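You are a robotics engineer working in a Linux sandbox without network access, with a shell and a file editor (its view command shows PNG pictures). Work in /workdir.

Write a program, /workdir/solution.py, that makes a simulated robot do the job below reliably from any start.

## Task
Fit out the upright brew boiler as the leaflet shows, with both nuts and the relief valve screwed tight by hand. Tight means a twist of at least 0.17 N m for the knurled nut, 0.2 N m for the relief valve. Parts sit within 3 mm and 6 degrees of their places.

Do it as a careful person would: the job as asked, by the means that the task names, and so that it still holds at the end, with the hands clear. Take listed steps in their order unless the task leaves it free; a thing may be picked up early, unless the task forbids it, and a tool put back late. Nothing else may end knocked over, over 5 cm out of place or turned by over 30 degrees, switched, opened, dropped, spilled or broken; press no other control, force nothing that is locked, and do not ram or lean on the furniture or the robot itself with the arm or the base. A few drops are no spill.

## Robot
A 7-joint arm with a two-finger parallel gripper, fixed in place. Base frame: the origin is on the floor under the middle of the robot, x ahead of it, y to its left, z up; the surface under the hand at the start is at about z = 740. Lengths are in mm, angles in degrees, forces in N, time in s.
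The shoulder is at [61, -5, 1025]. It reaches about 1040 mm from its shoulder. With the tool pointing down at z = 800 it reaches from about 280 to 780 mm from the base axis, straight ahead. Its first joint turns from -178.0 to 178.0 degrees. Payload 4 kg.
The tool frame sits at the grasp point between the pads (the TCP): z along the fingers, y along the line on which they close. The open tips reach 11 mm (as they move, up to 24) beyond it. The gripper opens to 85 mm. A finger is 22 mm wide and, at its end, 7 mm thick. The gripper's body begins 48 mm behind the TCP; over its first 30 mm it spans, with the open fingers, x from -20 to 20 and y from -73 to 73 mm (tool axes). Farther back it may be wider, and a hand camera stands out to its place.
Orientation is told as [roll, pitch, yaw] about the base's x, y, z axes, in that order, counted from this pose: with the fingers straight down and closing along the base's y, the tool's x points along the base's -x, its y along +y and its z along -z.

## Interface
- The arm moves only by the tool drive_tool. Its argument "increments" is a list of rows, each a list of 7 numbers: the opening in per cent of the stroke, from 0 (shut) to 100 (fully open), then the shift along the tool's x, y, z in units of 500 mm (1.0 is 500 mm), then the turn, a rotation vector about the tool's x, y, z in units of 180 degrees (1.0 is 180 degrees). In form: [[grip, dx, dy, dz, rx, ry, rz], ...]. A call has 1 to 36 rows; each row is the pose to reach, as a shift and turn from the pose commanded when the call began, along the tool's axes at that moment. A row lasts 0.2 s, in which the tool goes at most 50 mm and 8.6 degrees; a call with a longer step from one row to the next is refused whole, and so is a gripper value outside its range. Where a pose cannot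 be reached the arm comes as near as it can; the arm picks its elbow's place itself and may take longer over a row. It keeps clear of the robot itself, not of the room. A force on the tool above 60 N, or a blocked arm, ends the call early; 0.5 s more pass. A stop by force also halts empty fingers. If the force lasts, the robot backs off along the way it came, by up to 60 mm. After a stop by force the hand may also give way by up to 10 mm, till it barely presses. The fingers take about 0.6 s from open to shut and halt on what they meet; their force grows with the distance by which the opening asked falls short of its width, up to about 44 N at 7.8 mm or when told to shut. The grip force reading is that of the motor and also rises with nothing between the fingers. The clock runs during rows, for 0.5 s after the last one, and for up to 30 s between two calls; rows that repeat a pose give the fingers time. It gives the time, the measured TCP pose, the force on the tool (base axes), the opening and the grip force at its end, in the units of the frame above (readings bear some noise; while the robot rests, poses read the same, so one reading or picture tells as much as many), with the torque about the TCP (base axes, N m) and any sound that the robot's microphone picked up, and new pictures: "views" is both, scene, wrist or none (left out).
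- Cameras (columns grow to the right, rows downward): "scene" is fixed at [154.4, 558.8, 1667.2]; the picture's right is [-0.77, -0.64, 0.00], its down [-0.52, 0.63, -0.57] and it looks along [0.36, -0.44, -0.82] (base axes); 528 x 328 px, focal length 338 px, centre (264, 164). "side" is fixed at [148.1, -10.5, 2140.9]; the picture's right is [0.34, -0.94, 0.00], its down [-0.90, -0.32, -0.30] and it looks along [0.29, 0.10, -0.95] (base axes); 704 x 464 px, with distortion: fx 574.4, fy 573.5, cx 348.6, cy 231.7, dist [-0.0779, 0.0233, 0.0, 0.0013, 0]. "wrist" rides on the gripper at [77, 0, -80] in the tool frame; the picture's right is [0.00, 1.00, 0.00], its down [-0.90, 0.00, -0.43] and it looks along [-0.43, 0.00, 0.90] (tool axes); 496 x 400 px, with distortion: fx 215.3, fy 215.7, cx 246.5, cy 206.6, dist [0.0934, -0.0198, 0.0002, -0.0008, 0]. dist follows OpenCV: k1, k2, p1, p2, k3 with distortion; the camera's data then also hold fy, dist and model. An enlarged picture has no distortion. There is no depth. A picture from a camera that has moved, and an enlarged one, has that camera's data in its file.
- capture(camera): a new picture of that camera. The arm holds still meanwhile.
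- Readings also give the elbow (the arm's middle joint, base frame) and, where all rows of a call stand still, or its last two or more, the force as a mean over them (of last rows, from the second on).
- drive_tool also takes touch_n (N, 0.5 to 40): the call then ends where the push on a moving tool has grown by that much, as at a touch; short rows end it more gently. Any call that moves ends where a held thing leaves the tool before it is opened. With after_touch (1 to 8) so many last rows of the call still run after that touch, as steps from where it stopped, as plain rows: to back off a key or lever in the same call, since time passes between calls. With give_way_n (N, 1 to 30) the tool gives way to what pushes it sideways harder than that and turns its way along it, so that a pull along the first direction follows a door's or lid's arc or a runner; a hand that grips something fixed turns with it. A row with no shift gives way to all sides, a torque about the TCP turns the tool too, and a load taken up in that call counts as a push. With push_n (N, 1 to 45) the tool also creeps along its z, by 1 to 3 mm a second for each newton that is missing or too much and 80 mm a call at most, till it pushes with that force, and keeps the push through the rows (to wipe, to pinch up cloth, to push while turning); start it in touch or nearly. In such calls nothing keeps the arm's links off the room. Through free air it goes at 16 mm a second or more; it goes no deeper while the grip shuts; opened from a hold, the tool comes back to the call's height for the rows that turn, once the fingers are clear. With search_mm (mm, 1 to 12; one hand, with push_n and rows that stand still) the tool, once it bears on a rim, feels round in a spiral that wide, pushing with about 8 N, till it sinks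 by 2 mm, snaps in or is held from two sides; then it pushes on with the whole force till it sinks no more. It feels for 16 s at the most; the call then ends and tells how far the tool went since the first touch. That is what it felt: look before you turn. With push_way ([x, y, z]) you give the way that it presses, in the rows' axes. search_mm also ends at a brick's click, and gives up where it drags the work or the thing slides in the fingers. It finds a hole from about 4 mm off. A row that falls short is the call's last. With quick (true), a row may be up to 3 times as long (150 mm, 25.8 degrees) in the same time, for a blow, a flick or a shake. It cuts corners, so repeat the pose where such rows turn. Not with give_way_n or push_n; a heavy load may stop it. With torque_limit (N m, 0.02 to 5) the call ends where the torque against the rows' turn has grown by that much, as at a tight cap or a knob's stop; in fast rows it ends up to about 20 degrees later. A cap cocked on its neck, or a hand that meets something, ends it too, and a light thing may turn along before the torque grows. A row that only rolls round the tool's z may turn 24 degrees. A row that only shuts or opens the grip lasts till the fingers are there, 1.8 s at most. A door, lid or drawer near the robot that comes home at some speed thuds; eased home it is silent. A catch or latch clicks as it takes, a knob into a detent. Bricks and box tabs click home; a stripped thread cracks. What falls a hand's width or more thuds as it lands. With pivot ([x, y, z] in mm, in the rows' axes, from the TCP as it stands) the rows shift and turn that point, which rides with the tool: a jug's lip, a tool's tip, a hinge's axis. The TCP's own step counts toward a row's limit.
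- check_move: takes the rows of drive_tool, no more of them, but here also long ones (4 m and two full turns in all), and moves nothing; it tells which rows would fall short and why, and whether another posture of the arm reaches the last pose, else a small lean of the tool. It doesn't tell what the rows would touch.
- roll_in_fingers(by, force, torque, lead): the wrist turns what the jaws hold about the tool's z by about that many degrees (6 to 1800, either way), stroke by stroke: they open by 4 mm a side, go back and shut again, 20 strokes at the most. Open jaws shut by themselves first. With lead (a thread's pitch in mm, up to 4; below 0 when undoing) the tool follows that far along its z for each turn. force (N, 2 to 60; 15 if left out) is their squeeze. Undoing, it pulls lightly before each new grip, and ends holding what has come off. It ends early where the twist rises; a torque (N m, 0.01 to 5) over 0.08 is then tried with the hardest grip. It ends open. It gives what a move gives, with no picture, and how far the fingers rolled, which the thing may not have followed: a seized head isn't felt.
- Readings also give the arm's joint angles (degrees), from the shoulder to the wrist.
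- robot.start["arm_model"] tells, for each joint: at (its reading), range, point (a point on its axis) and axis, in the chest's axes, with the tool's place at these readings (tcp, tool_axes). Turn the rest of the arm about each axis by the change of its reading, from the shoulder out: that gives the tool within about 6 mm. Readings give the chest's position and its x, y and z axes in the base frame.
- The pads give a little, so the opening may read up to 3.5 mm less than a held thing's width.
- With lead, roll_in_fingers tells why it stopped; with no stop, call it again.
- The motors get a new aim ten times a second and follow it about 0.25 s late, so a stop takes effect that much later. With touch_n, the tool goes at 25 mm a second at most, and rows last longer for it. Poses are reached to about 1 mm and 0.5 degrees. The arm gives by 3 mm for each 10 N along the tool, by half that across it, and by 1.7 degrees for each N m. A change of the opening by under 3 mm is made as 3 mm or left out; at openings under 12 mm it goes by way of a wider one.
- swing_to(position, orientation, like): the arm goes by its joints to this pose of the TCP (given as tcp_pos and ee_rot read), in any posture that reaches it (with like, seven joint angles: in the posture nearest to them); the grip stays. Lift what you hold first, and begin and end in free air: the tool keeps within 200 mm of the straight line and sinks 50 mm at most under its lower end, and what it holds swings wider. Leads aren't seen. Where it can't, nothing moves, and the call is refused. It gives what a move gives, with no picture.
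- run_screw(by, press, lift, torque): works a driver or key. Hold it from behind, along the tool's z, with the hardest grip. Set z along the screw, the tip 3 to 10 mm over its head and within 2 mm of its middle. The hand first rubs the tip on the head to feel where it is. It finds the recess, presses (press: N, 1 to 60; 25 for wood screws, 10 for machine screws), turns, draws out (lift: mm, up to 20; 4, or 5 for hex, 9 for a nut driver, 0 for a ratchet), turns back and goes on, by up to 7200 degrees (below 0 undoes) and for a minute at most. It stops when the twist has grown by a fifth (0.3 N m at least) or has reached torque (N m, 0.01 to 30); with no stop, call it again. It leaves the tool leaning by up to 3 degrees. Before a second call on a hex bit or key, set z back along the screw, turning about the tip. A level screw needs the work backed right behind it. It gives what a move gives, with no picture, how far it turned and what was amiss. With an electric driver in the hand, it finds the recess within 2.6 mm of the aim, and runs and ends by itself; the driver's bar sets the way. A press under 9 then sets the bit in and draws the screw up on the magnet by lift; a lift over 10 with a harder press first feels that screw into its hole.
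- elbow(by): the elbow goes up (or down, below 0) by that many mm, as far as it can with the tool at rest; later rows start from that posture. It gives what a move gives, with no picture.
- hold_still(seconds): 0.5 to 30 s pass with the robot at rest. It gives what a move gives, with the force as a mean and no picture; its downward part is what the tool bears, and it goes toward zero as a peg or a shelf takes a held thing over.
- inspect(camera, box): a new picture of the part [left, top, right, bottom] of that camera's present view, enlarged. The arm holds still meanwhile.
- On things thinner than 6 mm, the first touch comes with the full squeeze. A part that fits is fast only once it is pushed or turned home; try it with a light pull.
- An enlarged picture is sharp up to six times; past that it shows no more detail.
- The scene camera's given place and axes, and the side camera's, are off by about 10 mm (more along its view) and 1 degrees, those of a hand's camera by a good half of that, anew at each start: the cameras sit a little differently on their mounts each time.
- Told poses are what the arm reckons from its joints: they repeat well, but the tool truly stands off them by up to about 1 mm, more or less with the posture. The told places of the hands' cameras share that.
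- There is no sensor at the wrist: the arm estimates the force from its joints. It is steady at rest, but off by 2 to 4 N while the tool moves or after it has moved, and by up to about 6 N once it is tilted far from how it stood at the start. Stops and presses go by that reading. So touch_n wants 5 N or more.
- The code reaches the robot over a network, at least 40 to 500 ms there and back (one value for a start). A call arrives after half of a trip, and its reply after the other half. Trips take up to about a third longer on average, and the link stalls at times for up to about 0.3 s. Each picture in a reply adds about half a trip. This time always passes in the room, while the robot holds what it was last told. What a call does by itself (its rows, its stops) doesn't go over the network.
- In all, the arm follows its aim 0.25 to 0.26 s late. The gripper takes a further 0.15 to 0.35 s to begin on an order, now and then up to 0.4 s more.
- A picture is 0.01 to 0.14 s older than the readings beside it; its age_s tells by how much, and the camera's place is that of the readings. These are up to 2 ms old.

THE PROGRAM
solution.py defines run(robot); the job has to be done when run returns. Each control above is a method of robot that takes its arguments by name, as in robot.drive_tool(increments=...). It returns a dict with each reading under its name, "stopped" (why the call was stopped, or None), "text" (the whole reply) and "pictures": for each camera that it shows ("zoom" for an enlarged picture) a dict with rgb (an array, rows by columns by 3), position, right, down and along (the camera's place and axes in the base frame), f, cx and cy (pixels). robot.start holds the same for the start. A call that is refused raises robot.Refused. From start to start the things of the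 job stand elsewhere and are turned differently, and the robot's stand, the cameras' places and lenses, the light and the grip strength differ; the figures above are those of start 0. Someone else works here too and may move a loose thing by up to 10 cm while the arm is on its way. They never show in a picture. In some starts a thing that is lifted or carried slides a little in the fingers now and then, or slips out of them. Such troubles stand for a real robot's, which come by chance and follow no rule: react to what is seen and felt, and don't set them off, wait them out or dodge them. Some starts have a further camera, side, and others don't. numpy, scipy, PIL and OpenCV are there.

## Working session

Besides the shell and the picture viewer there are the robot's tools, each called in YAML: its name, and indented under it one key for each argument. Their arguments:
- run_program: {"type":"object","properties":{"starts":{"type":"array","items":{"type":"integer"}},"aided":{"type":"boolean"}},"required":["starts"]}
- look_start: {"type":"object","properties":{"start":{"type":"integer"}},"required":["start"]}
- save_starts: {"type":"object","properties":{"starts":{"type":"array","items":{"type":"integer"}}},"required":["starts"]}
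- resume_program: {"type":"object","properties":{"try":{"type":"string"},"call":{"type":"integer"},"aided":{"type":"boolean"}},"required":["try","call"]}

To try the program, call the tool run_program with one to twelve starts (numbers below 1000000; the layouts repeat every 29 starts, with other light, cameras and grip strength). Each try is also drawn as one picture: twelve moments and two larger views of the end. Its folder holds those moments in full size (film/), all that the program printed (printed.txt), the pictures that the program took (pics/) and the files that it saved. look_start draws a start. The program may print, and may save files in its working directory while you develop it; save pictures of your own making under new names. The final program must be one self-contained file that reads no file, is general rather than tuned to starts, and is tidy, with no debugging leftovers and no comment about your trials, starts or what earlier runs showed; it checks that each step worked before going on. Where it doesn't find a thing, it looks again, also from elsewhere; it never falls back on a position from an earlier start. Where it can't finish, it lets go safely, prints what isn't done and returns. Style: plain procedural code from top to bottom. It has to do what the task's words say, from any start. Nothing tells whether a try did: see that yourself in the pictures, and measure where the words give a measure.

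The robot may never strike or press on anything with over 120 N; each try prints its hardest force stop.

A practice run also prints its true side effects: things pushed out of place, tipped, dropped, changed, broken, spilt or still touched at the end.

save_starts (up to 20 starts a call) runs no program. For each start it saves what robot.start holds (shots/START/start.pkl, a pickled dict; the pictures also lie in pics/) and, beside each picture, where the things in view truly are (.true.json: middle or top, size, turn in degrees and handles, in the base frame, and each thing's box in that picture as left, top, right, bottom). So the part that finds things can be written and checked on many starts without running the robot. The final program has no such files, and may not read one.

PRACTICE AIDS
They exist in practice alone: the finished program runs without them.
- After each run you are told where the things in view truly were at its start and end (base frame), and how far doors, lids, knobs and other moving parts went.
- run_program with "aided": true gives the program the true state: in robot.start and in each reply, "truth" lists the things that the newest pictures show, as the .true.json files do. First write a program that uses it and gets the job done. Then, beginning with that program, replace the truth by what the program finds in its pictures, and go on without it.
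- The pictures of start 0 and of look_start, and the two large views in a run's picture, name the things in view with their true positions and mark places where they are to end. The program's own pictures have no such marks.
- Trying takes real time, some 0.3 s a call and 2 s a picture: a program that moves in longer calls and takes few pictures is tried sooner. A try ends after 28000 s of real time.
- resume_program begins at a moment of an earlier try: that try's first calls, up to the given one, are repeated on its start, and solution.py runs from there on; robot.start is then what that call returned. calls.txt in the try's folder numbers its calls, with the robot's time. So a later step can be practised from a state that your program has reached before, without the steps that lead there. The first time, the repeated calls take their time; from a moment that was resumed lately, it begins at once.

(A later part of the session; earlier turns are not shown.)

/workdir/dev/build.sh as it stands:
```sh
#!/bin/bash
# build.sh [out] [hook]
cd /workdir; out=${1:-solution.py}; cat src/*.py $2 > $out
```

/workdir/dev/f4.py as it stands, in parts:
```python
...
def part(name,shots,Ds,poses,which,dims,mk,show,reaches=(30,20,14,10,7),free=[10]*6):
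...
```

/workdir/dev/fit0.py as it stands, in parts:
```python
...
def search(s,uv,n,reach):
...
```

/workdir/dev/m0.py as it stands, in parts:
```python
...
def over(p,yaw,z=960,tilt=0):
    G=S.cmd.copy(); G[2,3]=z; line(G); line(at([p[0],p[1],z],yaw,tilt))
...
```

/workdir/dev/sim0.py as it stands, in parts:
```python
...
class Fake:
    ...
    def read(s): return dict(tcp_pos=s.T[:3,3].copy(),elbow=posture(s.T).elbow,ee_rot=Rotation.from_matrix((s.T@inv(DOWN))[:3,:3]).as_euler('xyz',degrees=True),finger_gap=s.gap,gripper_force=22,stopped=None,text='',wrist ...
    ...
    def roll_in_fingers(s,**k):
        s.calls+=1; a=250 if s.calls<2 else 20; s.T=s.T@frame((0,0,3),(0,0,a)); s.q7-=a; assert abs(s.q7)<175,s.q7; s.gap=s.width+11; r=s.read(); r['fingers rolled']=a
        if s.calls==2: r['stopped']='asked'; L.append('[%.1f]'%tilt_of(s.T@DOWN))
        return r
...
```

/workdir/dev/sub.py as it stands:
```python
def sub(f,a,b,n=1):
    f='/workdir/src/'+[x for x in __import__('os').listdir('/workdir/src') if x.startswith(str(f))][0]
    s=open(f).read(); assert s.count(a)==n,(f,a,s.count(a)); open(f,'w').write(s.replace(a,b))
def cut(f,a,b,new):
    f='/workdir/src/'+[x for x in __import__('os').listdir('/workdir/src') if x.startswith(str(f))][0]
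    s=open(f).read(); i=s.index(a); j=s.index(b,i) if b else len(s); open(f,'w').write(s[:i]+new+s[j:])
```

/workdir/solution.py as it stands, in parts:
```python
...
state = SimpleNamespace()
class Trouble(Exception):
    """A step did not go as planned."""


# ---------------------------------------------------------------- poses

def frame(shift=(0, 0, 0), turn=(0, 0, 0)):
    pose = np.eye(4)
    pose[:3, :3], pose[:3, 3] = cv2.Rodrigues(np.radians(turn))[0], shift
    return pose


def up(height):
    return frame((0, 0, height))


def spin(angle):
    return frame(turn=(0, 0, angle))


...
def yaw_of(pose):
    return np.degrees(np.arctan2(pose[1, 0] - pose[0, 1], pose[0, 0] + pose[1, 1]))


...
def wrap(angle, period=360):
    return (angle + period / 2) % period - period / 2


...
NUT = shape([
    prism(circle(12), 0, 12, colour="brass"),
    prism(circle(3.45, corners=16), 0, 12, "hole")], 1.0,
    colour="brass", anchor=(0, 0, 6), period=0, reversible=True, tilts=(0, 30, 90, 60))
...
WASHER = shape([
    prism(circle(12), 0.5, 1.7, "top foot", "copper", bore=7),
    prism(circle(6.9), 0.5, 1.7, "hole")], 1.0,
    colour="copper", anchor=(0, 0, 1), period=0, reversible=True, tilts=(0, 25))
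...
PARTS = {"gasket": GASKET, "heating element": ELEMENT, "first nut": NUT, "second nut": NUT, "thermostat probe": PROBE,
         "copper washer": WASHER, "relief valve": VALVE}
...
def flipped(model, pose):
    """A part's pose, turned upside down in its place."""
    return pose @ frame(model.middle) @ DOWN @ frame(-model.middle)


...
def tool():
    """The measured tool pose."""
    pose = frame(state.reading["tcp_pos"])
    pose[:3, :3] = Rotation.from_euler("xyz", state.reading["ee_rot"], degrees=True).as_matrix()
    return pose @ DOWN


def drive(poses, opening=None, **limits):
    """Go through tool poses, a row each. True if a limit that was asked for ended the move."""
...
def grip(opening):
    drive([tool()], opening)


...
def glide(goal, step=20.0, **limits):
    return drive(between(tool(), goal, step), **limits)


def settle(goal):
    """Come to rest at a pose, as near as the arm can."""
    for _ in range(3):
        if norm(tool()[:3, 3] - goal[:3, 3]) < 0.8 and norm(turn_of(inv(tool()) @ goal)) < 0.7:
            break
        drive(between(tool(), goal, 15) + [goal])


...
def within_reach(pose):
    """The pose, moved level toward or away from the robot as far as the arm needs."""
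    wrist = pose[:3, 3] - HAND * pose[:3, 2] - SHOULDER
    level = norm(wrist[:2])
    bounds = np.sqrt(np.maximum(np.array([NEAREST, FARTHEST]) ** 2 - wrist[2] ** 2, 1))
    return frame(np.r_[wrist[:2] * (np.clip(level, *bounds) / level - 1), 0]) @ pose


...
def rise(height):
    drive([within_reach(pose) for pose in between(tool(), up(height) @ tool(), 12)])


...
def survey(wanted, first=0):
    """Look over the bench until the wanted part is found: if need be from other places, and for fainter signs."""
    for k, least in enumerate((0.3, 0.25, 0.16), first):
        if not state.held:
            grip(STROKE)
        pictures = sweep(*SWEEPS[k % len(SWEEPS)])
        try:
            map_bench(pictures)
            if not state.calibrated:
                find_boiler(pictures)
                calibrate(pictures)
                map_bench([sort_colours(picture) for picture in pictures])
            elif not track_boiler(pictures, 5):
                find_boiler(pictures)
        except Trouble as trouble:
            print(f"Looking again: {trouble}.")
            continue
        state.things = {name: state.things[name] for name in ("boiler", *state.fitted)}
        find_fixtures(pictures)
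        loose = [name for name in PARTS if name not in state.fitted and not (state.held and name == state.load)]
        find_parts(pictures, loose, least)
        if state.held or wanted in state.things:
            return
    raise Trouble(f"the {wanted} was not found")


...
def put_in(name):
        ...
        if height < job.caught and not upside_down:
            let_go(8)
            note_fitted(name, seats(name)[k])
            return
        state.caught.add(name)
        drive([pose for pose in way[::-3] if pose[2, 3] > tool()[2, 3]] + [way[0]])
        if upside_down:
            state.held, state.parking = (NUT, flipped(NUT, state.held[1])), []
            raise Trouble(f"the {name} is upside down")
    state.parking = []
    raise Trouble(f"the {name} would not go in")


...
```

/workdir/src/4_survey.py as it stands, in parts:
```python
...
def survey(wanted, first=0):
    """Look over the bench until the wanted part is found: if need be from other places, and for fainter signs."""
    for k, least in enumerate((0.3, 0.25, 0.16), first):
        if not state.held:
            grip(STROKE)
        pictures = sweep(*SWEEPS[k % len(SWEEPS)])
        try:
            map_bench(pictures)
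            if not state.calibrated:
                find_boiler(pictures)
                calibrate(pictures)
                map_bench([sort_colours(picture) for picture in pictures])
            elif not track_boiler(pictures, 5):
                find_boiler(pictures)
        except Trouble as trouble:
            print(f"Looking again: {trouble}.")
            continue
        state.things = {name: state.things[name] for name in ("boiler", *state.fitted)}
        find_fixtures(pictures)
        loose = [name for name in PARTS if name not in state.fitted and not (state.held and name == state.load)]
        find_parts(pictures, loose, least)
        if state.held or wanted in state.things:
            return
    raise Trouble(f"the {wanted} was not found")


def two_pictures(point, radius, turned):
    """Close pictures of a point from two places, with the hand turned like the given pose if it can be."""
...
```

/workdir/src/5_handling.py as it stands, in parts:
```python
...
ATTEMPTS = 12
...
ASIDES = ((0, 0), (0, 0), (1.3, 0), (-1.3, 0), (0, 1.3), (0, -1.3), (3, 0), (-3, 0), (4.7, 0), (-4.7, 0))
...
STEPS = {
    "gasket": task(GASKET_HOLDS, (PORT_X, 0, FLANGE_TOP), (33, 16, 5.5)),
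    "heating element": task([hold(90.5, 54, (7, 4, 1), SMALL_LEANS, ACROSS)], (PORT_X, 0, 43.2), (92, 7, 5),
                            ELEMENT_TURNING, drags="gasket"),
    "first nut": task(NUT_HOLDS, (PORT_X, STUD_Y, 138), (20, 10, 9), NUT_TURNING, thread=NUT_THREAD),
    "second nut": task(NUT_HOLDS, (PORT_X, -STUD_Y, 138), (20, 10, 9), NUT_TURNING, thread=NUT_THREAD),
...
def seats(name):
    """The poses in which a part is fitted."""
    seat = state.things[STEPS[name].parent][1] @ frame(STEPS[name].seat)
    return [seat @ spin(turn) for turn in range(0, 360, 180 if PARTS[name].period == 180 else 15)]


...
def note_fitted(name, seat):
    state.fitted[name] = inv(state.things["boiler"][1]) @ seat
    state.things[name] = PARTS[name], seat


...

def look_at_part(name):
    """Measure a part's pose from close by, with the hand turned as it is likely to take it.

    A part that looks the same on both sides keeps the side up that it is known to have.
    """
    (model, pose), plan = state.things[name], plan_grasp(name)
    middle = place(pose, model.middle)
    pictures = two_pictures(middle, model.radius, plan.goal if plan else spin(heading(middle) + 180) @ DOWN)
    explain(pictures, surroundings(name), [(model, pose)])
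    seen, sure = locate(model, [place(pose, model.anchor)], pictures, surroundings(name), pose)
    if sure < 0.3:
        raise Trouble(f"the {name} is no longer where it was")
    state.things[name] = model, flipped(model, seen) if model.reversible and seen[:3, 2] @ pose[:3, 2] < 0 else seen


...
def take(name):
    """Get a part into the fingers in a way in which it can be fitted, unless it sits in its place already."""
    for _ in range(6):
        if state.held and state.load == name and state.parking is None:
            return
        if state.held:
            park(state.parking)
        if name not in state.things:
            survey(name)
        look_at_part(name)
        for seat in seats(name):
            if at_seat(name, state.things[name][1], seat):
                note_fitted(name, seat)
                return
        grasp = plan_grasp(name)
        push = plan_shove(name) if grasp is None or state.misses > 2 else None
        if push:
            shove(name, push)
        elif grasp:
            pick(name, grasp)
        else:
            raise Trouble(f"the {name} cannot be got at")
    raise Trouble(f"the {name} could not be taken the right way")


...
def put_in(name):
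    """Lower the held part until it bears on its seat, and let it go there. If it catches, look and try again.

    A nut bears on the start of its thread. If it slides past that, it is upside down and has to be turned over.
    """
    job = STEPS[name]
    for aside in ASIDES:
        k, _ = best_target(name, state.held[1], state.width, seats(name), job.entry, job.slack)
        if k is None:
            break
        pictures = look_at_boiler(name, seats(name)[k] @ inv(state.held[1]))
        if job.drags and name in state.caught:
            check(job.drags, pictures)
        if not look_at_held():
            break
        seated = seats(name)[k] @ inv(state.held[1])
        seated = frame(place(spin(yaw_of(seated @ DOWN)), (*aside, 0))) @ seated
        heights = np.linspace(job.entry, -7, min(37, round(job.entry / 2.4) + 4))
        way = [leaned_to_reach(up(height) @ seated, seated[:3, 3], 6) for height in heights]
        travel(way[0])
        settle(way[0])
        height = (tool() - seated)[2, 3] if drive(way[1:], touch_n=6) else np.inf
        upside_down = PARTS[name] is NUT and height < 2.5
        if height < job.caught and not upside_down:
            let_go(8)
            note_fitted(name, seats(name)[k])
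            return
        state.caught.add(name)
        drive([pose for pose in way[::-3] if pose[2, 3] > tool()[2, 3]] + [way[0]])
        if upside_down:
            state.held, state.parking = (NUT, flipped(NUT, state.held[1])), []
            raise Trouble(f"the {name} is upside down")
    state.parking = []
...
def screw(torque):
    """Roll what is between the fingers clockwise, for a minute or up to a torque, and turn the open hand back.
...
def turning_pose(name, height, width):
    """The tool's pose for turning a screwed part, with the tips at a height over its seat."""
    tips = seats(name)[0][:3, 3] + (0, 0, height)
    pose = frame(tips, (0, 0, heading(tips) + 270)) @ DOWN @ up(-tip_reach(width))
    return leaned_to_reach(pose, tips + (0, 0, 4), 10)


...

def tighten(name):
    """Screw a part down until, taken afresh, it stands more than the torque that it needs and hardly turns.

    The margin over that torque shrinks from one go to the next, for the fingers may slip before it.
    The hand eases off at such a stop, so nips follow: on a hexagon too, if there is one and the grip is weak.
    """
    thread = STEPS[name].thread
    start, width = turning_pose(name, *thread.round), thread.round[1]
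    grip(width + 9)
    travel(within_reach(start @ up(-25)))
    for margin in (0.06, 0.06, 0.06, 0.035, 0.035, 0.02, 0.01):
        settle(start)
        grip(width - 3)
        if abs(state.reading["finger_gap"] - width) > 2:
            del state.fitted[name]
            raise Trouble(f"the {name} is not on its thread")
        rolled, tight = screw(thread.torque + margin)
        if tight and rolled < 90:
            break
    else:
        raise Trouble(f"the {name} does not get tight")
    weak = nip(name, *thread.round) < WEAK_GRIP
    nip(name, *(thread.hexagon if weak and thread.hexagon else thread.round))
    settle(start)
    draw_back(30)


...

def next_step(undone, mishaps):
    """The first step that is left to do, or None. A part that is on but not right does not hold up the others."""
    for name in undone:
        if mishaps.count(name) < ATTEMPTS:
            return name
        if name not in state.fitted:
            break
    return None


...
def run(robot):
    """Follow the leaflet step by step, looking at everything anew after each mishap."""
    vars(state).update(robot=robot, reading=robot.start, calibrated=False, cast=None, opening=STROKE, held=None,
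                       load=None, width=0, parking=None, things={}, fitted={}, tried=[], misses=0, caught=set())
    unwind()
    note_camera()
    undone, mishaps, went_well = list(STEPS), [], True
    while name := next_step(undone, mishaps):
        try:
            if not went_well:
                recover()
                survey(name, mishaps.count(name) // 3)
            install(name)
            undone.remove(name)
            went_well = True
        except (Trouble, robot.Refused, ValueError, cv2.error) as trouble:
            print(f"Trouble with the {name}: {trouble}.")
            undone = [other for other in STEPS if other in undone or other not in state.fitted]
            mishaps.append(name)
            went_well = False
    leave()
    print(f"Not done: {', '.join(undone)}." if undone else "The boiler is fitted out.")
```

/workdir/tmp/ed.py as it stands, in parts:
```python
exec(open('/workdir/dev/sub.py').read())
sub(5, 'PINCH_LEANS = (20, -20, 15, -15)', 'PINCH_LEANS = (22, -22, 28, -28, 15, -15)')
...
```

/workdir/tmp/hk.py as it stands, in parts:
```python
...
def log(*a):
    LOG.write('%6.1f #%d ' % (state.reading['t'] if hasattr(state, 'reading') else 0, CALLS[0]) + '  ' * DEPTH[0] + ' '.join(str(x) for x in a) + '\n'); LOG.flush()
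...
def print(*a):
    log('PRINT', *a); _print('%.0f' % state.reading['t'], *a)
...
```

View /workdir/tmp/m.png

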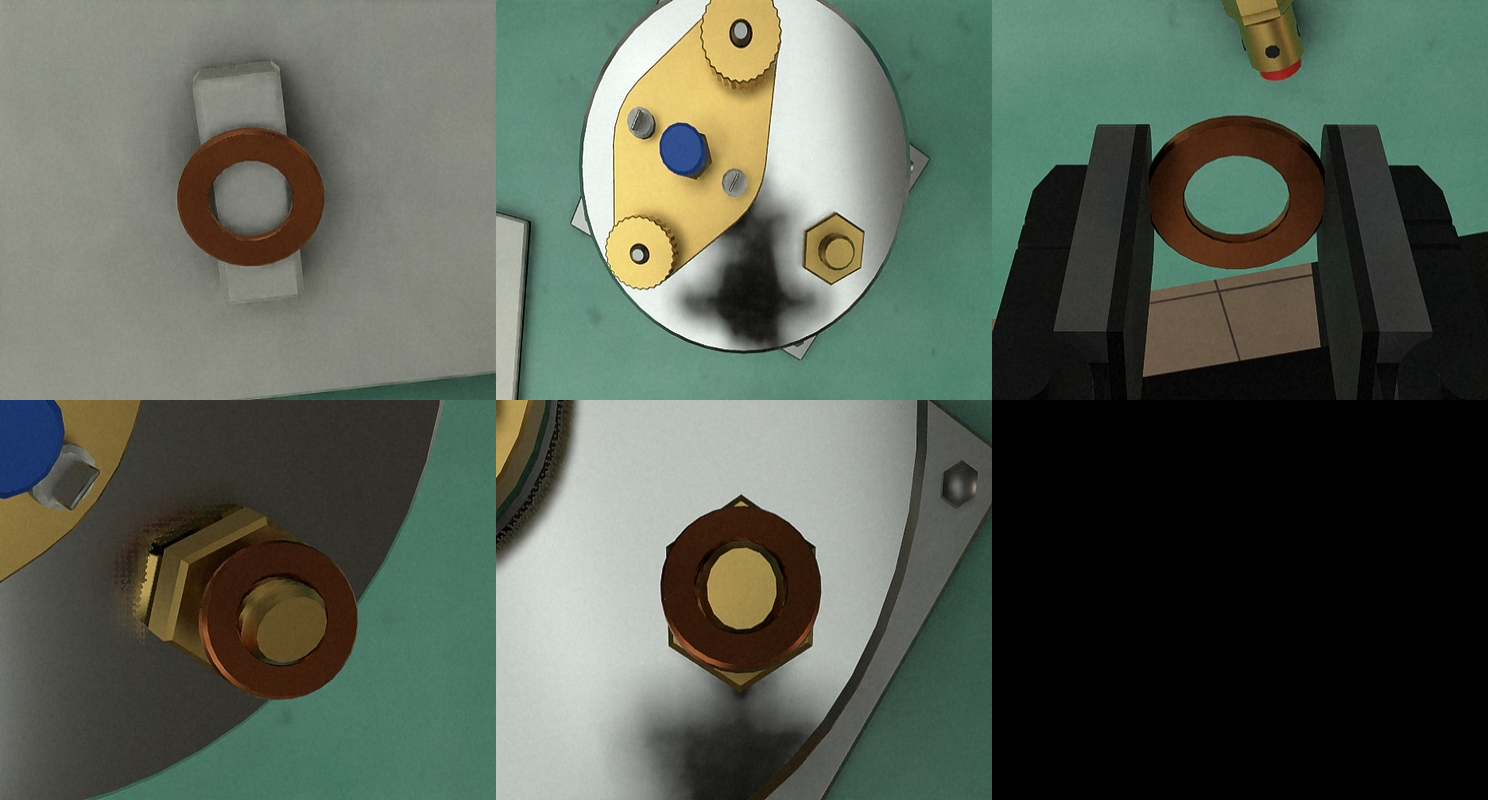

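```bash
cd /workdir; python - <<'E'
import glob,re
out=[]
for f in sorted(glob.glob('runs/0[23]*/log.txt')):
    L=open(f).read().split('\n')
    for i,l in enumerate(L):
        if '> put_in copper washer' in l:
            w=None
            for m in L[i+1:i+40]:
                if '> check' in m or 'PRINT' in m: break
                h=re.search(r'held moved.*world \[\s*(\S+)\s+(\S+)\s+(\S+?)\s*\]',m)
                d=re.search(r'drive n=\d+ g=\S+ (.*)-> \[(.*?)\].*F \[(.*?)\]',m)
                if h and last: w=float(h[3])-last
                if d:
                    last=float(d[2].split(',')[2])
                    if 'touch' in d[1] and w is not None: out.append((f[5:-8],round(last+w-868.8,1),d[3]))
print(' '.join('%s:%s'%(a.replace('_start','/'),b) for a,b,c in out))
E
cat > dev/e11.py <<'E'

GUARD = 1500
def _run(robot):
    vars(state).update(robot=robot, reading=robot.start, calibrated=True, cast=None, opening=21, held=None,
                       load=None, width=0, parking=None, things={}, fitted={}, tried=[], misses=0, caught=set())
    home = tool()
    def nuts():
        return [(x['centre'], x['yaw']) for x in robot.capture(camera='wrist').get('truth', []) if 'nut' in x['name'] or 'boiler' in x['name']]
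    print(state.reading['text'].replace('\n', ' | '), nuts())
    def go(by, force, torque):
        settle(home); grip(21); g = state.reading['gripper_force'], state.reading['finger_gap']
        start, joint = tool(), state.reading["joint angles"][6]
        reply = state.reading = robot.roll_in_fingers(by=by, force=force, torque=torque, lead=1)
        wound = joint - reply["joint angles"][6]; wound += wrap(yaw_of(inv(start) @ tool()) - wound)
        drive([tool() @ spin(-a) for a in np.linspace(0, wound, 2 + int(abs(wound) / 20))[1:]], reply["finger_gap"])
        print(by, force, torque, 'grip', g, '->', reply['stopped'], reply['fingers rolled'], reply.get('strokes'), nuts())
    go(330, 15, 0.23); go(330, 15, 0.18); go(330, 30, 0.18); go(330, 60, 0.18); go(330, 60, 0.23); go(330, 30, 0.23)
    settle(home); grip(0); print('hardest', state.reading['gripper_force'])
E
cat dev/hook_log.py dev/e11.py > tmp/hk.py; dev/build.sh solution.py tmp/hk.py
```

```text
020/0:2.5 020/4:3.2 021/1:2.1 021/19:3.9 021/4:3.4 021/5:4.0 021/5:5.2 021/5:3.2 021/5:8.2 021/5:6.5 021/5:6.9 021/5:7.7 021/5:9.4 021/5:9.0 021/5:7.6 021/5:9.1 021/5:7.6 021/5:9.7 026/1:1.0 026/2:2.7 026/3:-0.1 026/5:5.6 026/5:2.5 026/7:3.7 026/8:2.9 028/10:3.4 028/11:1.7 028/12:1.1 028/14:2.9 028/16:1.4 028/17:-0.3 028/8:1.2 029/0:0.0 029/3:2.9 029/6:-0.8 030/11:0.3 030/14:0.8 030/6:0.1 031/0:0.3 031/1:0.1 031/12:11.8 031/12:0.9 031/14:0.7 031/2:5.1 031/3:-1.4 032/42:2.2 032/44:3.0 032/47:2.2 032/48:1.5 032/62:1.3 032/65:9.0 032/67:11.3 032/67:2.7 033/4:4.8 033/47:1.6 033/6:3.8 033/63:-2.0 037/12:1.6 037/4:3.6 037/6:3.3 037/63:-1.0 038/59:3.4 038/60:1.7 038/64:3.9 038/66:-0.2 038/68:2.0 038/69:3.1 038/71:1.1 038/72:11.1 038/72:2.4
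```

resume_program:
  try: "039_start20"
  call: 327
  aided: true

```text
start 20: the program ran to its end; ended at 1107 s after 39 calls; force stops 0; side effects: wb nut1 is still touched; picture: runs/040_start20/film.png
truly, at the start (base frame, mm): upright brew boiler middle [660.0, 97.0, 816.0], turned -114.0 degrees; flange gasket middle [682.0, 442.0, 757.0], turned -94.0 degrees; coiled heating element middle [566.0, -222.0, 790.0], turned -155.0 degrees; thermostat probe middle [612.0, -63.0, 787.0], turned -86.0 degrees; copper washer middle [672.0, 357.0, 757.0], turned -94.0 degrees; knurled nut middle [616.0, 343.0, 754.0], turned -112.0 degrees; knurled nut middle [707.0, 255.0, 746.0], turned 13.0 degrees; relief valve middle [524.0, -28.0, 758.0], turned 174.0 degrees; kitting board middle [570.0, -116.0, 790.0], turned -86.0 degrees
truly, at the end (base frame, mm): upright brew boiler middle [660.0, 97.0, 816.0], turned -114.0 degrees; flange gasket middle [668.0, 116.0, 867.0], turned -114.0 degrees; coiled heating element middle [668.0, 116.0, 833.0], turned -114.0 degrees; thermostat probe middle [612.0, -63.0, 787.0], turned -86.0 degrees; copper washer middle [672.0, 357.0, 757.0], turned -94.0 degrees; knurled nut middle [701.0, 102.0, 884.0], turned -131.0 degrees; knurled nut middle [636.0, 131.0, 884.0], turned 147.0 degrees; relief valve middle [524.0, -28.0, 758.0], turned 174.0 degrees; leaflet middle [895.0, 140.0, 873.0], turned -91.0 degrees; kitting board middle [570.0, -116.0, 790.0], turned -86.0 degrees; kitting board middle [634.0, 400.0, 748.0], turned -94.0 degrees
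939 t: 939.1 | tcp_pos: [635.7, 131.1, 906.6] | ee_rot: [-0.3, 0.0, -77.1] | force: [0.1, 0.0, 0.5] | mean force: [0.14, 0.09, 0.66] | wrist_torque: [0.02, 0.15, -0.04] | finger_gap: 23.9 | gripper_force: 20.2 | joint angles: [-11.4, 58.2, -61.8, 63.8, 48.9, 82.9, 61.5] | elbow: [406.1, -79.1, 1251.0] | joints allow a turn about the tool's z of: [290.0, -120.0] | chest position: [0.0, -0.2, 1024.7] | chest axes: [[1.0, 0.0, 0.0], [0.0, 1.0, 0.0], [0.0, 0.0, 1.0]] [([660.0, 97.0, 816.0], -114.0), ([702.0, 102.0, 884.0], -131.0), ([636.0, 131.0, 884.0], -33.0)]
965 330 15 0.23 grip (19.7, 23.9) -> None 330.0 3 [([660.0, 97.0, 816.0], -114.0), ([702.0, 102.0, 884.0], -131.0), ([635.0, 132.0, 884.0], -3.0)]
993 330 15 0.18 grip (20.4, 23.9) -> None 330.0 3 [([660.0, 97.0, 816.0], -114.0), ([702.0, 102.0, 884.0], -131.0), ([635.0, 132.0, 884.0], 28.0)]
1022 330 30 0.18 grip (19.7, 24.3) -> None 330.0 3 [([660.0, 97.0, 816.0], -114.0), ([701.0, 102.0, 884.0], -131.0), ([635.0, 131.0, 884.0], 58.0)]
1049 330 60 0.18 grip (20.5, 23.9) -> None 330.0 3 [([659.0, 97.0, 816.0], -114.0), ([701.0, 102.0, 884.0], -131.0), ([635.0, 132.0, 884.0], 88.0)]
1078 330 60 0.23 grip (16.8, 24.3) -> None 330.0 3 [([660.0, 97.0, 816.0], -114.0), ([701.0, 102.0, 884.0], -131.0), ([636.0, 132.0, 884.0], 116.0)]
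1105 330 30 0.23 grip (20.8, 24.3) -> None 330.0 3 [([660.0, 97.0, 816.0], -114.0), ([701.0, 102.0, 884.0], -131.0), ([636.0, 131.0, 884.0], 147.0)]
1107 hardest 42.8
```

```bash
cd /workdir; cat > dev/e11.py <<'E'

GUARD = 1500
def _run(robot):
    vars(state).update(robot=robot, reading=robot.start, calibrated=True, cast=None, opening=21, held=None,
                       load=None, width=0, parking=None, things={}, fitted={}, tried=[], misses=0, caught=set())
    home = tool()
    def nuts():
        return [(x['centre'], x['yaw'], x.get('tilt')) for x in robot.capture(camera='wrist').get('truth', []) if 'nut' in x['name'] or 'boiler' in x['name']]
    print(nuts())
    def pull(h, n):
        a = tool(); f = state.reading['force']; r = glide(up(h) @ a, 2, touch_n=n)
        print('pull', h, n, r, 'dz %.1f' % (tool() - a)[2, 3], f, state.reading['force'], state.reading['finger_gap'], nuts()); glide(a, 4)
    pull(10, 6); pull(10, 5)
    grip(33); rise(30); other = frame((66, -29, 0)) @ home; glide(within_reach(up(30) @ other)); settle(other); grip(21)
    pull(10, 6); pull(10, 5); pull(10, 8); pull(10, 12); pull(8, 25)
    grip(33); rise(30)
E
cat dev/hook_log.py dev/e11.py > tmp/hk.py; dev/build.sh solution.py tmp/hk.py
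```

```text
(no output)
```

resume_program:
  try: "039_start20"
  call: 327
  aided: true

```text
start 20: the program ran to its end; ended at 967 s after 30 calls; force stops 0; side effects: none; picture: runs/041_start20/film.png
truly, at the start (base frame, mm): upright brew boiler middle [660.0, 97.0, 816.0], turned -114.0 degrees; flange gasket middle [682.0, 442.0, 757.0], turned -94.0 degrees; coiled heating element middle [566.0, -222.0, 790.0], turned -155.0 degrees; thermostat probe middle [612.0, -63.0, 787.0], turned -86.0 degrees; copper washer middle [672.0, 357.0, 757.0], turned -94.0 degrees; knurled nut middle [616.0, 343.0, 754.0], turned -112.0 degrees; knurled nut middle [707.0, 255.0, 746.0], turned 13.0 degrees; relief valve middle [524.0, -28.0, 758.0], turned 174.0 degrees; kitting board middle [570.0, -116.0, 790.0], turned -86.0 degrees
truly, at the end (base frame, mm): upright brew boiler middle [660.0, 97.0, 816.0], turned -114.0 degrees; flange gasket middle [668.0, 116.0, 867.0], turned -114.0 degrees; coiled heating element middle [669.0, 116.0, 833.0], turned -114.0 degrees; thermostat probe middle [612.0, -63.0, 787.0], turned -86.0 degrees; copper washer middle [672.0, 357.0, 757.0], turned -94.0 degrees; knurled nut middle [702.0, 102.0, 884.0], turned -131.0 degrees; knurled nut middle [636.0, 131.0, 884.0], turned -33.0 degrees; relief valve middle [524.0, -28.0, 758.0], turned 174.0 degrees; leaflet middle [895.0, 140.0, 873.0], turned -91.0 degrees; kitting board middle [570.0, -116.0, 790.0], turned -86.0 degrees; kitting board middle [634.0, 400.0, 748.0], turned -94.0 degrees
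939 [([660.0, 97.0, 816.0], -114.0, 0), ([702.0, 102.0, 884.0], -131.0, 0), ([636.0, 131.0, 884.0], -33.0, 180)]
941 pull 10 6 False dz 10.3 [0.1, 0.0, 0.5] [-0.3, -0.5, -0.7] 23.9 [([660.0, 97.0, 816.0], -114.0, 0), ([702.0, 102.0, 884.0], -131.0, 0), ([636.0, 131.0, 894.0], -33.0, 180)]
944 pull 10 5 False dz 9.8 [0.3, -0.2, 0.5] [0.2, 0.3, -0.4] 23.9 [([660.0, 97.0, 816.0], -114.0, 0), ([702.0, 102.0, 884.0], -131.0, 0), ([636.0, 131.0, 894.0], -33.0, 180)]
953 pull 10 6 True dz 0.1 [-1.7, 0.5, -0.3] [-2.0, 0.5, -0.3] 24.9 [([660.0, 97.0, 816.0], -114.0, 0), ([702.0, 102.0, 884.0], -131.0, 0), ([636.0, 131.0, 884.0], -33.0, 180)]
955 pull 10 5 True dz 0.1 [-2.2, 0.2, -0.3] [-2.5, 0.3, -0.4] 24.9 [([660.0, 97.0, 816.0], -114.0, 0), ([702.0, 102.0, 884.0], -131.0, 0), ([636.0, 131.0, 884.0], -33.0, 180)]
958 pull 10 8 True dz 0.0 [-2.0, 0.6, -0.3] [-2.6, 0.2, -0.3] 24.9 [([660.0, 97.0, 816.0], -114.0, 0), ([702.0, 102.0, 884.0], -131.0, 0), ([636.0, 131.0, 884.0], -33.0, 180)]
960 pull 10 12 True dz 0.2 [-2.8, 0.0, -0.3] [-2.4, 0.6, -0.3] 24.9 [([660.0, 97.0, 816.0], -114.0, 0), ([702.0, 102.0, 884.0], -131.0, 0), ([636.0, 131.0, 884.0], -33.0, 180)]
962 pull 8 25 False dz 0.4 [1.0, 1.2, 0.1] [-0.7, 0.7, -14.8] 24.9 [([660.0, 97.0, 817.0], -114.0, 0), ([701.0, 102.0, 884.0], -131.0, 0), ([635.0, 131.0, 884.0], -33.0, 180)]
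```

```bash
cd /workdir; cp -r src tmp/src_bak_0940; python - <<'E'
exec(open('/workdir/dev/sub.py').read())
# survey tells whether it found the part
sub(4,'''    """Look over the bench until the wanted part is found: if need be from other places, and for fainter signs."""
''','''    """Look over the bench for the wanted part: if need be from other places, and for fainter signs. True if found."""
''')
sub(4,'''        if state.held or wanted in state.things:
            return
    raise Trouble(f"the {wanted} was not found")
''','''        if state.held or wanted in state.things:
            return True
    if "board 1" not in state.things:
        raise Trouble("the things on the bench were not found")
    return False
''')
sub(4,'if "board 1" not in state.things:\n        raise Trouble("the things on the bench were not found")','if not state.calibrated:\n        raise Trouble("the boiler was not found from any place")')
sub(5,'''def look_at_part(name):
''','''def seek(name, first=0):
    """Find a part. One that shows nowhere on the bench may hang over its seat, which the close look will tell."""
    if not survey(name, first):
        state.things[name] = PARTS[name], up(STEPS[name].slack) @ seats(name)[0]


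def look_at_part(name):
''')
sub(5,'''        raise Trouble(f"the {name} is no longer where it was")
    state.things[name] = model, flipped''','''        raise Trouble(f"the {name} is not where it was expected")
    state.things[name] = model, flipped''')
sub(5,"            survey(name)\n","            seek(name)\n")
sub(5,"survey(name, mishaps.count(name) // 3)","seek(name, state.mishaps.count(name) // 3)")
# washer on the step
sub(5,'''    A nut bears on the start of its thread. If it slides past that, it is upside down and has to be turned over.
    """
    job = STEPS[name]
    for aside in ASIDES:
''','''    A nut bears on the start of its thread. If it slides past that, it is upside down and has to be turned over.
    The washer may stop on the thread of the nipple: only after some tries is it left to fall from there.
    """
    job = STEPS[name]
    for tries, aside in enumerate(ASIDES):
''')
sub(5,'''        if height < job.caught and not upside_down:
''','''        on_thread = PARTS[name] is WASHER and height > job.slack + 1.5 and tries < 3
        if height < job.caught and not upside_down and not on_thread:
''')
# pull test
sub(5,'''def tighten(name):
''','''def try_pull(name):
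    """Pull lightly at a gripped part. If it comes off its thread, keep it: a nut that does is upside down."""
    model, seat = state.things[name]
    grasp = inv(tool()) @ seat
    if not glide(up(10) @ tool(), 2, touch_n=6):
        del state.things[name], state.fitted[name]
        state.held = model, flipped(model, grasp) if model is NUT else grasp
        state.load, state.width, state.parking = name, STEPS[name].thread.round[1], []
        rise(25)
        raise Trouble(f"the {name} did not take its thread")


def tighten(name):
''')
sub(5,'''    The hand eases off at such a stop, so nips follow: on a hexagon too, if there is one and the grip is weak.
''','''    The hand eases off at such a stop, so nips follow: on a hexagon too, if there is one and the grip is weak.
    A part that turns for longer than its thread allows is tried with a pull.
''')
sub(5,'''    start, width = turning_pose(name, *thread.round), thread.round[1]
''','''    start, width, free_goes = turning_pose(name, *thread.round), thread.round[1], 0
''')
sub(5,'''        rolled, tight = screw(thread.torque + margin)
        if tight and rolled < 90:
            break
    else:
''','''        if free_goes > 2:
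            try_pull(name)
        rolled, tight = screw(thread.torque + margin)
        free_goes += not tight
        if tight and rolled < 90:
            break
    else:
        state.mishaps += [name] * (ATTEMPTS // 2)
''')
sub(5,"def next_step(undone, mishaps):","def next_step(undone):")
sub(5,"        if mishaps.count(name) < ATTEMPTS:","        if state.mishaps.count(name) < ATTEMPTS:")
sub(5,'''load=None, width=0, parking=None, things={}, fitted={}, tried=[], misses=0, caught=set())
''','''load=None, width=0, parking=None, things={}, fitted={}, tried=[], misses=0, caught=set(),
                       mishaps=[])
''')
sub(5,"    undone, mishaps, went_well = list(STEPS), [], True\n    while name := next_step(undone, mishaps):","    undone, went_well = list(STEPS), True\n    while name := next_step(undone):")
sub(5,"            mishaps.append(name)","            state.mishaps.append(name)")
E
diff tmp/src_bak_0940/4_survey.py src/4_survey.py; sed -n '/^def run/,$p' src/5_handling.py
cat > dev/e12.py <<'E'

GUARD = 1750
_orig_run = _run
def _run(robot):
    # carry on from the second nut, fingers shut on it
    vars(state).update(robot=robot, reading=robot.start, opening=21, held=None)
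    grip(33); rise(150)
    for n in ('thermostat probe', 'copper washer', 'relief valve'): del STEPS[n]
    _inst = install; _screw = screw
    def quick(t):
        if not state.__dict__.get('flipped_once'):
            state.n = state.__dict__.get('n', 0) + 1; state.flipped_once = state.n >= 3; grip(33); return 990, False
        return _screw(t)
    def inst(name):
        if not state.fitted:
            survey('copper washer')
            for n in STEPS: note_fitted(n, seats(n)[0])
            for n in list(state.things):
                if n in PARTS and n not in state.fitted and PARTS[n] is NUT: del state.things[n]
        if name == 'second nut': _inst(name)
    globals().update(install=inst, screw=quick)
    _orig_run(robot)
E
cat dev/hook_log.py dev/e12.py > tmp/hk.py; dev/build.sh solution.py tmp/hk.py; python -c "import ast;ast.parse(open('solution.py').read())"; awk 'length>120' src/*.py
```

```text
259c259
<     """Look over the bench until the wanted part is found: if need be from other places, and for fainter signs."""
---
>     """Look over the bench for the wanted part: if need be from other places, and for fainter signs. True if found."""
280,281c280,283
<             return
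<     raise Trouble(f"the {wanted} was not found")
---
>             return True
>     if not state.calibrated:
>         raise Trouble("the boiler was not found from any place")
>     return False
def run(robot):
    """Follow the leaflet step by step, looking at everything anew after each mishap."""
    vars(state).update(robot=robot, reading=robot.start, calibrated=False, cast=None, opening=STROKE, held=None,
                       load=None, width=0, parking=None, things={}, fitted={}, tried=[], misses=0, caught=set(),
                       mishaps=[])
    unwind()
    note_camera()
    undone, went_well = list(STEPS), True
    while name := next_step(undone):
        try:
            if not went_well:
                recover()
                seek(name, state.mishaps.count(name) // 3)
            install(name)
            undone.remove(name)
            went_well = True
        except (Trouble, robot.Refused, ValueError, cv2.error) as trouble:
            print(f"Trouble with the {name}: {trouble}.")
            undone = [other for other in STEPS if other in undone or other not in state.fitted]
            state.mishaps.append(name)
            went_well = False
    leave()
    print(f"Not done: {', '.join(undone)}." if undone else "The boiler is fitted out.")
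```

```bash
cd /workdir; python - <<'E'
exec(open('/workdir/dev/sub.py').read())
sub(4,'''    for k, least in enumerate((0.3, 0.25, 0.16), first):
''','''    in_vain = 0
    for k, least in enumerate((0.3, 0.25, 0.16), first):
''')
sub(4,'''            print(f"Looking again: {trouble}.")
''','''            print(f"Looking again: {trouble}.")
            in_vain += 1
''')
sub(4,"    if not state.calibrated:\n        raise Trouble(\"the boiler was not found from any place\")","    if in_vain == 3:\n        raise Trouble(\"the boiler was not found from any place\")")
E
cat dev/hook_log.py dev/e12.py > tmp/hk.py; dev/build.sh solution.py tmp/hk.py; python -c "import ast;ast.parse(open('solution.py').read())"
```

```text
(no output)
```

resume_program:
  try: "039_start20"
  call: 327
  aided: true

```text
start 20: the program ran to its end; ended at 1425 s after 194 calls; force stops 0; side effects: none; picture: runs/042_start20/film.png
truly, at the start (base frame, mm): upright brew boiler middle [660.0, 97.0, 816.0], turned -114.0 degrees; flange gasket middle [682.0, 442.0, 757.0], turned -94.0 degrees; coiled heating element middle [566.0, -222.0, 790.0], turned -155.0 degrees; thermostat probe middle [612.0, -63.0, 787.0], turned -86.0 degrees; copper washer middle [672.0, 357.0, 757.0], turned -94.0 degrees; knurled nut middle [616.0, 343.0, 754.0], turned -112.0 degrees; knurled nut middle [707.0, 255.0, 746.0], turned 13.0 degrees; relief valve middle [524.0, -28.0, 758.0], turned 174.0 degrees; kitting board middle [570.0, -116.0, 790.0], turned -86.0 degrees
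truly, at the end (base frame, mm): upright brew boiler middle [660.0, 97.0, 816.0], turned -114.0 degrees; flange gasket middle [668.0, 116.0, 867.0], turned -114.0 degrees; coiled heating element middle [669.0, 116.0, 833.0], turned -114.0 degrees; thermostat probe middle [612.0, -63.0, 787.0], turned -86.0 degrees; copper washer middle [672.0, 357.0, 757.0], turned -94.0 degrees; knurled nut middle [702.0, 102.0, 884.0], turned -131.0 degrees; knurled nut middle [636.0, 131.0, 884.0], turned -128.0 degrees; relief valve middle [524.0, -28.0, 758.0], turned 174.0 degrees; leaflet middle [895.0, 140.0, 873.0], turned -91.0 degrees; kitting board middle [570.0, -116.0, 790.0], turned -86.0 degrees; kitting board middle [634.0, 400.0, 748.0], turned -94.0 degrees
1047 Trouble with the second nut: the second nut did not take its thread.
1056 Trouble with the second nut: the part left the fingers.
1127 Trouble with the second nut: the second nut is upside down.
1141 Trouble with the second nut: the part left the fingers.
1425 The boiler is fitted out.
```

```bash
cd /workdir; awk '$1>=1040' runs/042_start20/log.txt | grep -v "snap" | grep -v "^ *[a-z]" | cut -c1-215 | sed 's/ T \[[^]]*\]//; s/ q \[[^]]*\]//' | head -75
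```

```text
1040.7 #43     . drive n=1 g=21.0  -> [636.4, 130.7, 905.7] [-0.2, 0.1, -77.5] gap 23.9 F [-0.5, 0.2, 0.0]  
1042.0 #44     . drive n=1 g=33.0  -> [636.4, 130.8, 905.7] [-0.2, 0.1, -77.5] gap 33.6 F [-0.5, 0.3, -0.3]  
1043.0 #45     . drive n=1 g=21.0  -> [636.4, 130.7, 905.7] [-0.2, 0.1, -77.5] gap 23.9 F [-0.5, 0.2, -0.1]  
1044.1 #46     . drive n=5 g=21.0 {'touch_n': 6} -> [636.4, 130.9, 915.7] [-0.2, 0.1, -77.5] gap 23.9 F [-0.6, -0.4, -1.5]  
1045.7 #47     . drive n=3 g=21.0  -> [636.4, 130.5, 940.6] [-0.2, 0.1, -77.5] gap 23.9 F [0.0, 0.0, -1.9]  
1046.8 #47 PRINT Trouble with the second nut: the second nut did not take its thread.
1046.8 #47 > recover 
1046.8 #48   . drive n=9 g=21.0  -> [635.9, 130.9, 1040.9] [-0.2, 0.1, -77.5] gap 23.9 F [-0.2, 0.5, -0.8]  
1049.2 #48 > survey second nut
1049.2 #49   . drive n=13 g=21.0  -> [491.4, -221.7, 1069.0] [-0.2, 0.0, -83.7] gap 23.9 F [-0.4, 0.0, -0.6]  
1052.4 #51   . drive n=6 g=21.0  -> [490.4, -48.9, 1071.1] [0.5, 0.1, -77.3] gap 23.9 F [-0.3, 0.5, -0.4]  
1054.3 #53   . drive n=6 g=21.0  -> [489.5, 120.3, 1069.0] [-0.1, -0.2, -69.8] gap 18.8 F [-0.2, 0.7, -1.3] stopped in row 6: the held thing left the tool; the 
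1056.1 #53 PRINT Trouble with the second nut: the part left the fingers.
1056.1 #53 > recover 
1056.1 #54   . drive n=1 g=28.8  -> [489.7, 120.0, 1068.8] [-0.1, -0.2, -69.8] gap 28.9 F [0.1, 0.6, -1.4]  
1057.0 #55   . drive n=6 g=28.8  -> [490.0, 120.2, 1128.8] [0.0, -0.2, -69.8] gap 28.9 F [0.2, 0.4, 0.4]  
1058.8 #55 > survey second nut
1058.8 #56   . drive n=1 g=85.0  -> [489.9, 120.2, 1128.7] [0.0, -0.2, -69.8] gap 84.7 F [0.0, 0.4, 0.7]  
1060.2 #57   . drive n=11 g=85.0  -> [489.0, -220.3, 1070.7] [-0.1, 0.0, -83.8] gap 84.7 F [0.3, -0.5, 0.2]  
1063.1 #59   . drive n=6 g=85.0  -> [491.2, -49.2, 1069.6] [-0.1, -0.3, -77.5] gap 84.7 F [-0.3, 0.6, -0.4]  
1065.0 #61   . drive n=6 g=85.0  -> [489.8, 119.7, 1070.9] [0.2, 0.1, -69.9] gap 84.7 F [-0.3, -0.1, -1.3]  
1067.0 #63   . drive n=6 g=85.0  -> [489.2, 289.5, 1070.3] [0.0, 0.1, -63.6] gap 84.7 F [-0.7, 0.5, -0.1]  
1068.8 #65   . drive n=8 g=85.0  -> [489.6, 459.8, 1069.9] [-0.2, 0.0, -59.3] gap 84.7 F [-0.6, 0.8, 0.0]  
1071.1 #67   . drive n=26 g=85.0  -> [568.8, 376.6, 1069.9] [-0.2, 0.1, 117.0] gap 84.7 F [-0.4, 1.0, 0.6]  
1076.9 #69   . drive n=6 g=85.0  -> [600.1, 229.5, 1070.7] [0.0, 0.0, 113.0] gap 84.7 F [-0.4, 0.8, 0.0]  
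1078.9 #71   . drive n=6 g=85.0  -> [599.7, 60.8, 1069.2] [-0.2, -0.3, 107.2] gap 84.7 F [-0.9, 0.5, -0.1]  
1080.9 #73   . drive n=6 g=85.0  -> [600.0, -110.1, 1070.1] [0.1, 0.2, 101.1] gap 84.7 F [0.3, 0.8, 0.8]  
1082.8 #75   . drive n=6 g=85.0  -> [598.9, -279.8, 1070.1] [0.2, 0.1, 95.9] gap 84.7 F [0.1, -0.1, -0.3]  
1084.7 #76   < track_boiler True [660.2  96.3 739.3] yaw -113.6 tilt 0.2 truth [([660.0, 97.0, 816.0], -114.0, 0)] cpu 0.3
1084.7 #76   < locate thermostat probe [611.9 -63.4 785.9] yaw -26.2 tilt 0.0 sure 0.62 truth [([612.0, -63.0, 787.0], -86.0, 0)] cpu 1.2
1084.7 #76   < locate relief valve [524.1 -28.9 758.1] yaw 114.2 tilt 113.5 sure 0.70 truth [([524.0, -28.0, 758.0], 174.0, 112)] cpu 4.0
1084.7 #76   < locate first nut [470.7 176.7 746. ] yaw -3.0 tilt 0.0 sure 0.86 truth [([702.0, 102.0, 884.0], -131.0, 0), ([471.0, 178.0, 746.0], -25.0, 180)] cpu 0.7
1084.7 #76   < locate copper washer [672.9 357.  757.1] yaw 6.6 tilt 0.0 sure 0.82 truth [([672.0, 357.0, 757.0], -94.0, 0)] cpu 0.7
1084.7 #76 < survey 
1084.7 #76 > install second nut
1084.7 #76   > take second nut
1084.7 #76     < plan_grasp second nut parking None slant 0 goal [470.6 176.8 765.8] spare 12 flat 0 cpu 0.5
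1084.7 #77     . drive n=20 g=85.0  -> [454.1, 265.1, 845.2] [-0.2, 0.0, 102.1] gap 84.7 F [0.4, -0.7, 0.8]  
1099.5 #79     . drive n=4 g=85.0  -> [470.9, 176.7, 844.7] [-0.2, -0.2, 101.7] gap 84.7 F [-1.0, 0.6, 0.5]  
1101.0 #80     < locate first nut [471.2 177.3 746. ] yaw -14.5 tilt 0.0 sure 0.64 truth [([702.0, 102.0, 884.0], -131.0, 0), ([471.0, 178.0, 746.0], -25.0, 180)] cpu 0.2
1101.0 #80     < plan_grasp second nut parking None slant 0 goal [471.2 177.5 765.8] spare 12 flat 0 cpu 0.3
1101.0 #80     > pick second nut
1101.0 #81       . drive n=1 g=36.0  -> [470.5, 176.8, 844.8] [0.3, -0.1, 101.7] gap 36.5 F [-1.2, 0.1, -0.1]  
1103.2 #82       . drive n=3 g=36.0  -> [471.0, 177.4, 792.6] [0.0, -0.1, 105.4] gap 36.5 F [-0.5, 0.0, 0.5]  
1104.3 #83       . drive n=2 g=36.0  -> [471.9, 177.6, 784.4] [-0.1, -0.1, 105.3] gap 36.5 F [-1.0, -0.3, 0.5]  
1105.3 #84       . drive n=2 g=36.0  -> [470.9, 177.3, 782.9] [-0.1, -0.1, 105.8] gap 36.5 F [-0.6, -0.2, -0.2]  
1106.2 #85       . drive n=2 g=36.0  -> [471.2, 177.6, 783.9] [-0.1, 0.4, 105.8] gap 36.5 F [-0.7, -0.2, -0.3]  
1107.2 #86       . drive n=5 g=36.0 {'touch_n': 8} -> [471.2, 177.6, 765.6] [0.0, -0.1, 105.4] gap 36.5 F [0.2, 0.7, 0.0]  
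1108.7 #87       . drive n=1 g=0.0  -> [471.1, 177.5, 765.7] [0.0, -0.1, 105.4] gap 24.3 F [-0.1, 0.6, 0.5]  
1109.9 #88       . drive n=3 g=0.0  -> [470.6, 177.5, 801.2] [0.0, -0.1, 105.4] gap 24.3 F [-0.3, -0.1, -0.6]  
1111.0 #88   > put_in second nut
1111.0 #89     . drive n=14 g=0.0  -> [589.2, 64.7, 1001.5] [-0.1, 0.0, -158.9] gap 24.3 F [-0.2, 0.1, -1.3]  
1114.5 #90     . elbow {'by': 300} [589.0, 65.1, 1001.0] [-0.1, 0.0, -158.9] [-2.1, 33.7, -16.5, 69.7, 9.2, 77.8, 7.4] F [1.0, 0.0, -0.7] None   
1116.0 #91     . drive n=5 g=0.0  -> [589.1, 65.1, 1001.5] [-0.1, 0.0, -158.9] gap 24.3 F [1.0, -0.4, -0.8]  
1117.6 #92       fit boiler [660.   96.4 815.1] yaw -114.1 tilt 0.2 moved [-0.1 -0.1  0. ] [ 0.  -0.  -0.5] support 0.87
1117.6 #92     < track_boiler True [660.2  96.4 739.3] yaw -114.1 tilt 0.2 truth [([660.0, 97.0, 816.0], -114.0, 0)] cpu 0.1
1117.6 #93     held moved True [0.1 0.2 0.1] [ 0. -0. 10.] world [589.6  65.1 981.8] yaw 71.2 tilt 0.1 truth [([702.0, 102.0, 884.0], -131.0, 0), ([589.0, 65.0, 982.0], 70.0, 179)]
1117.6 #94     . drive n=5 g=0.0  -> [635.4, 131.0, 922.1] [0.2, -0.2, -149.2] gap 24.3 F [-0.3, 0.0, 1.1]  
1120.1 #95     . drive n=2 g=0.0  -> [635.3, 131.0, 923.7] [0.4, 0.3, -149.2] gap 24.3 F [-0.2, 0.6, 0.6]  
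1121.1 #96     . drive n=2 g=0.0  -> [636.3, 131.8, 922.4] [-0.3, 0.0, -149.2] gap 24.3 F [-0.4, 0.9, 0.6]  
1122.0 #97     . drive n=2 g=0.0  -> [635.5, 131.5, 923.5] [0.2, -0.2, -149.2] gap 24.3 F [0.4, 0.9, -0.1]  
1123.0 #98     . drive n=11 g=0.0 {'touch_n': 6} -> [635.7, 131.3, 903.5] [0.4, 0.3, -149.2] gap 24.3 F [0.2, 1.7, 1.5] stopped in row 11: the force on the tool c
1125.7 #99     . drive n=3 g=0.0  -> [635.3, 131.1, 923.4] [-0.3, 0.0, -149.2] gap 24.3 F [-1.1, -0.4, -0.2]  
1126.8 #99 PRINT Trouble with the second nut: the second nut is upside down.
1126.8 #99 > recover 
1126.8 #100   . drive n=9 g=0.0  -> [634.4, 131.9, 1023.7] [-0.3, 0.0, -149.2] gap 24.3 F [-0.8, 0.7, -0.3]  
1129.2 #100 > survey second nut
1129.2 #101   . drive n=11 g=0.0  -> [641.2, -150.3, 1070.3] [0.0, 0.0, -80.1] gap 24.3 F [0.0, 1.4, -1.2]  
1132.0 #103   . drive n=6 g=0.0  -> [638.3, 19.7, 1069.3] [0.1, 0.1, -73.7] gap 24.3 F [0.0, 0.5, -0.1]  
1133.9 #105   . drive n=6 g=0.0  -> [640.9, 190.8, 1069.3] [-0.1, -0.2, -69.4] gap 24.3 F [-0.5, -0.6, -0.4]  
1135.8 #107   . drive n=6 g=0.0  -> [597.1, 332.8, 1070.2] [0.1, 0.1, -64.1] gap 24.3 F [-0.5, 1.3, -1.0]  
1137.8 #109   . drive n=5 g=0.0  -> [527.0, 427.0, 1069.9] [0.0, -0.1, -61.0] gap 24.3 F [-0.3, 0.9, -0.1]  
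1139.5 #111   . drive n=27 g=0.0  -> [490.2, 389.8, 1070.6] [-2.0, -3.0, -102.3] gap 0.0 F [-0.1, 0.7, 1.0] stopped in row 7: the held thing left the tool; the c
1141.4 #111 PRINT Trouble with the second nut: the part left the fingers.
1141.4 #111 > recover 
```

```bash
cd /workdir; python - <<'E'
exec(open('/workdir/dev/sub.py').read())
sub(1,'''    """A step did not go as planned."""
''','''    """A step did not go as planned."""


class Misfit(Trouble):
    """The held part has to be taken another way; nothing else has changed."""
''')
sub(5,'raise Trouble(f"the {name} is upside down")','raise Misfit(f"the {name} is upside down")')
sub(5,'''        rise(25)
        raise Trouble(f"the {name} did not take its thread")''','''        grip(0)
        rise(35)
        raise Misfit(f"the {name} did not take its thread")''')
sub(5,"    undone, went_well = list(STEPS), True\n","    undone, look_again = list(STEPS), False\n")
sub(5,"            if not went_well:\n","            if look_again:\n")
sub(5,"            went_well = True\n","            look_again = False\n")
sub(5,"            went_well = False\n","            look_again = not isinstance(trouble, Misfit)\n")
sub(5,"looking at everything anew after each mishap","looking at everything anew after a mishap")
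E
cat > dev/e13.py <<'E'

GUARD = 1400
_orig_run = _run
def _run(robot):
    # carry on at the washer
    vars(state).update(robot=robot, reading=robot.start, opening=33, held=None)
    rise(100); del STEPS['relief valve']
    _inst = install
    def inst(name):
        if not state.fitted:
            survey('relief valve')
            for n in list(STEPS)[:5]: note_fitted(n, seats(n)[0])
            state.things.pop('copper washer', None)
        if name == 'copper washer': _inst(name)
    globals().update(install=inst)
    _orig_run(robot)
E
cat dev/hook_log.py dev/e12.py > tmp/hk.py; dev/build.sh solution.py tmp/hk.py; python -c "import ast;ast.parse(open('solution.py').read())"
```

```text
(no output)
```

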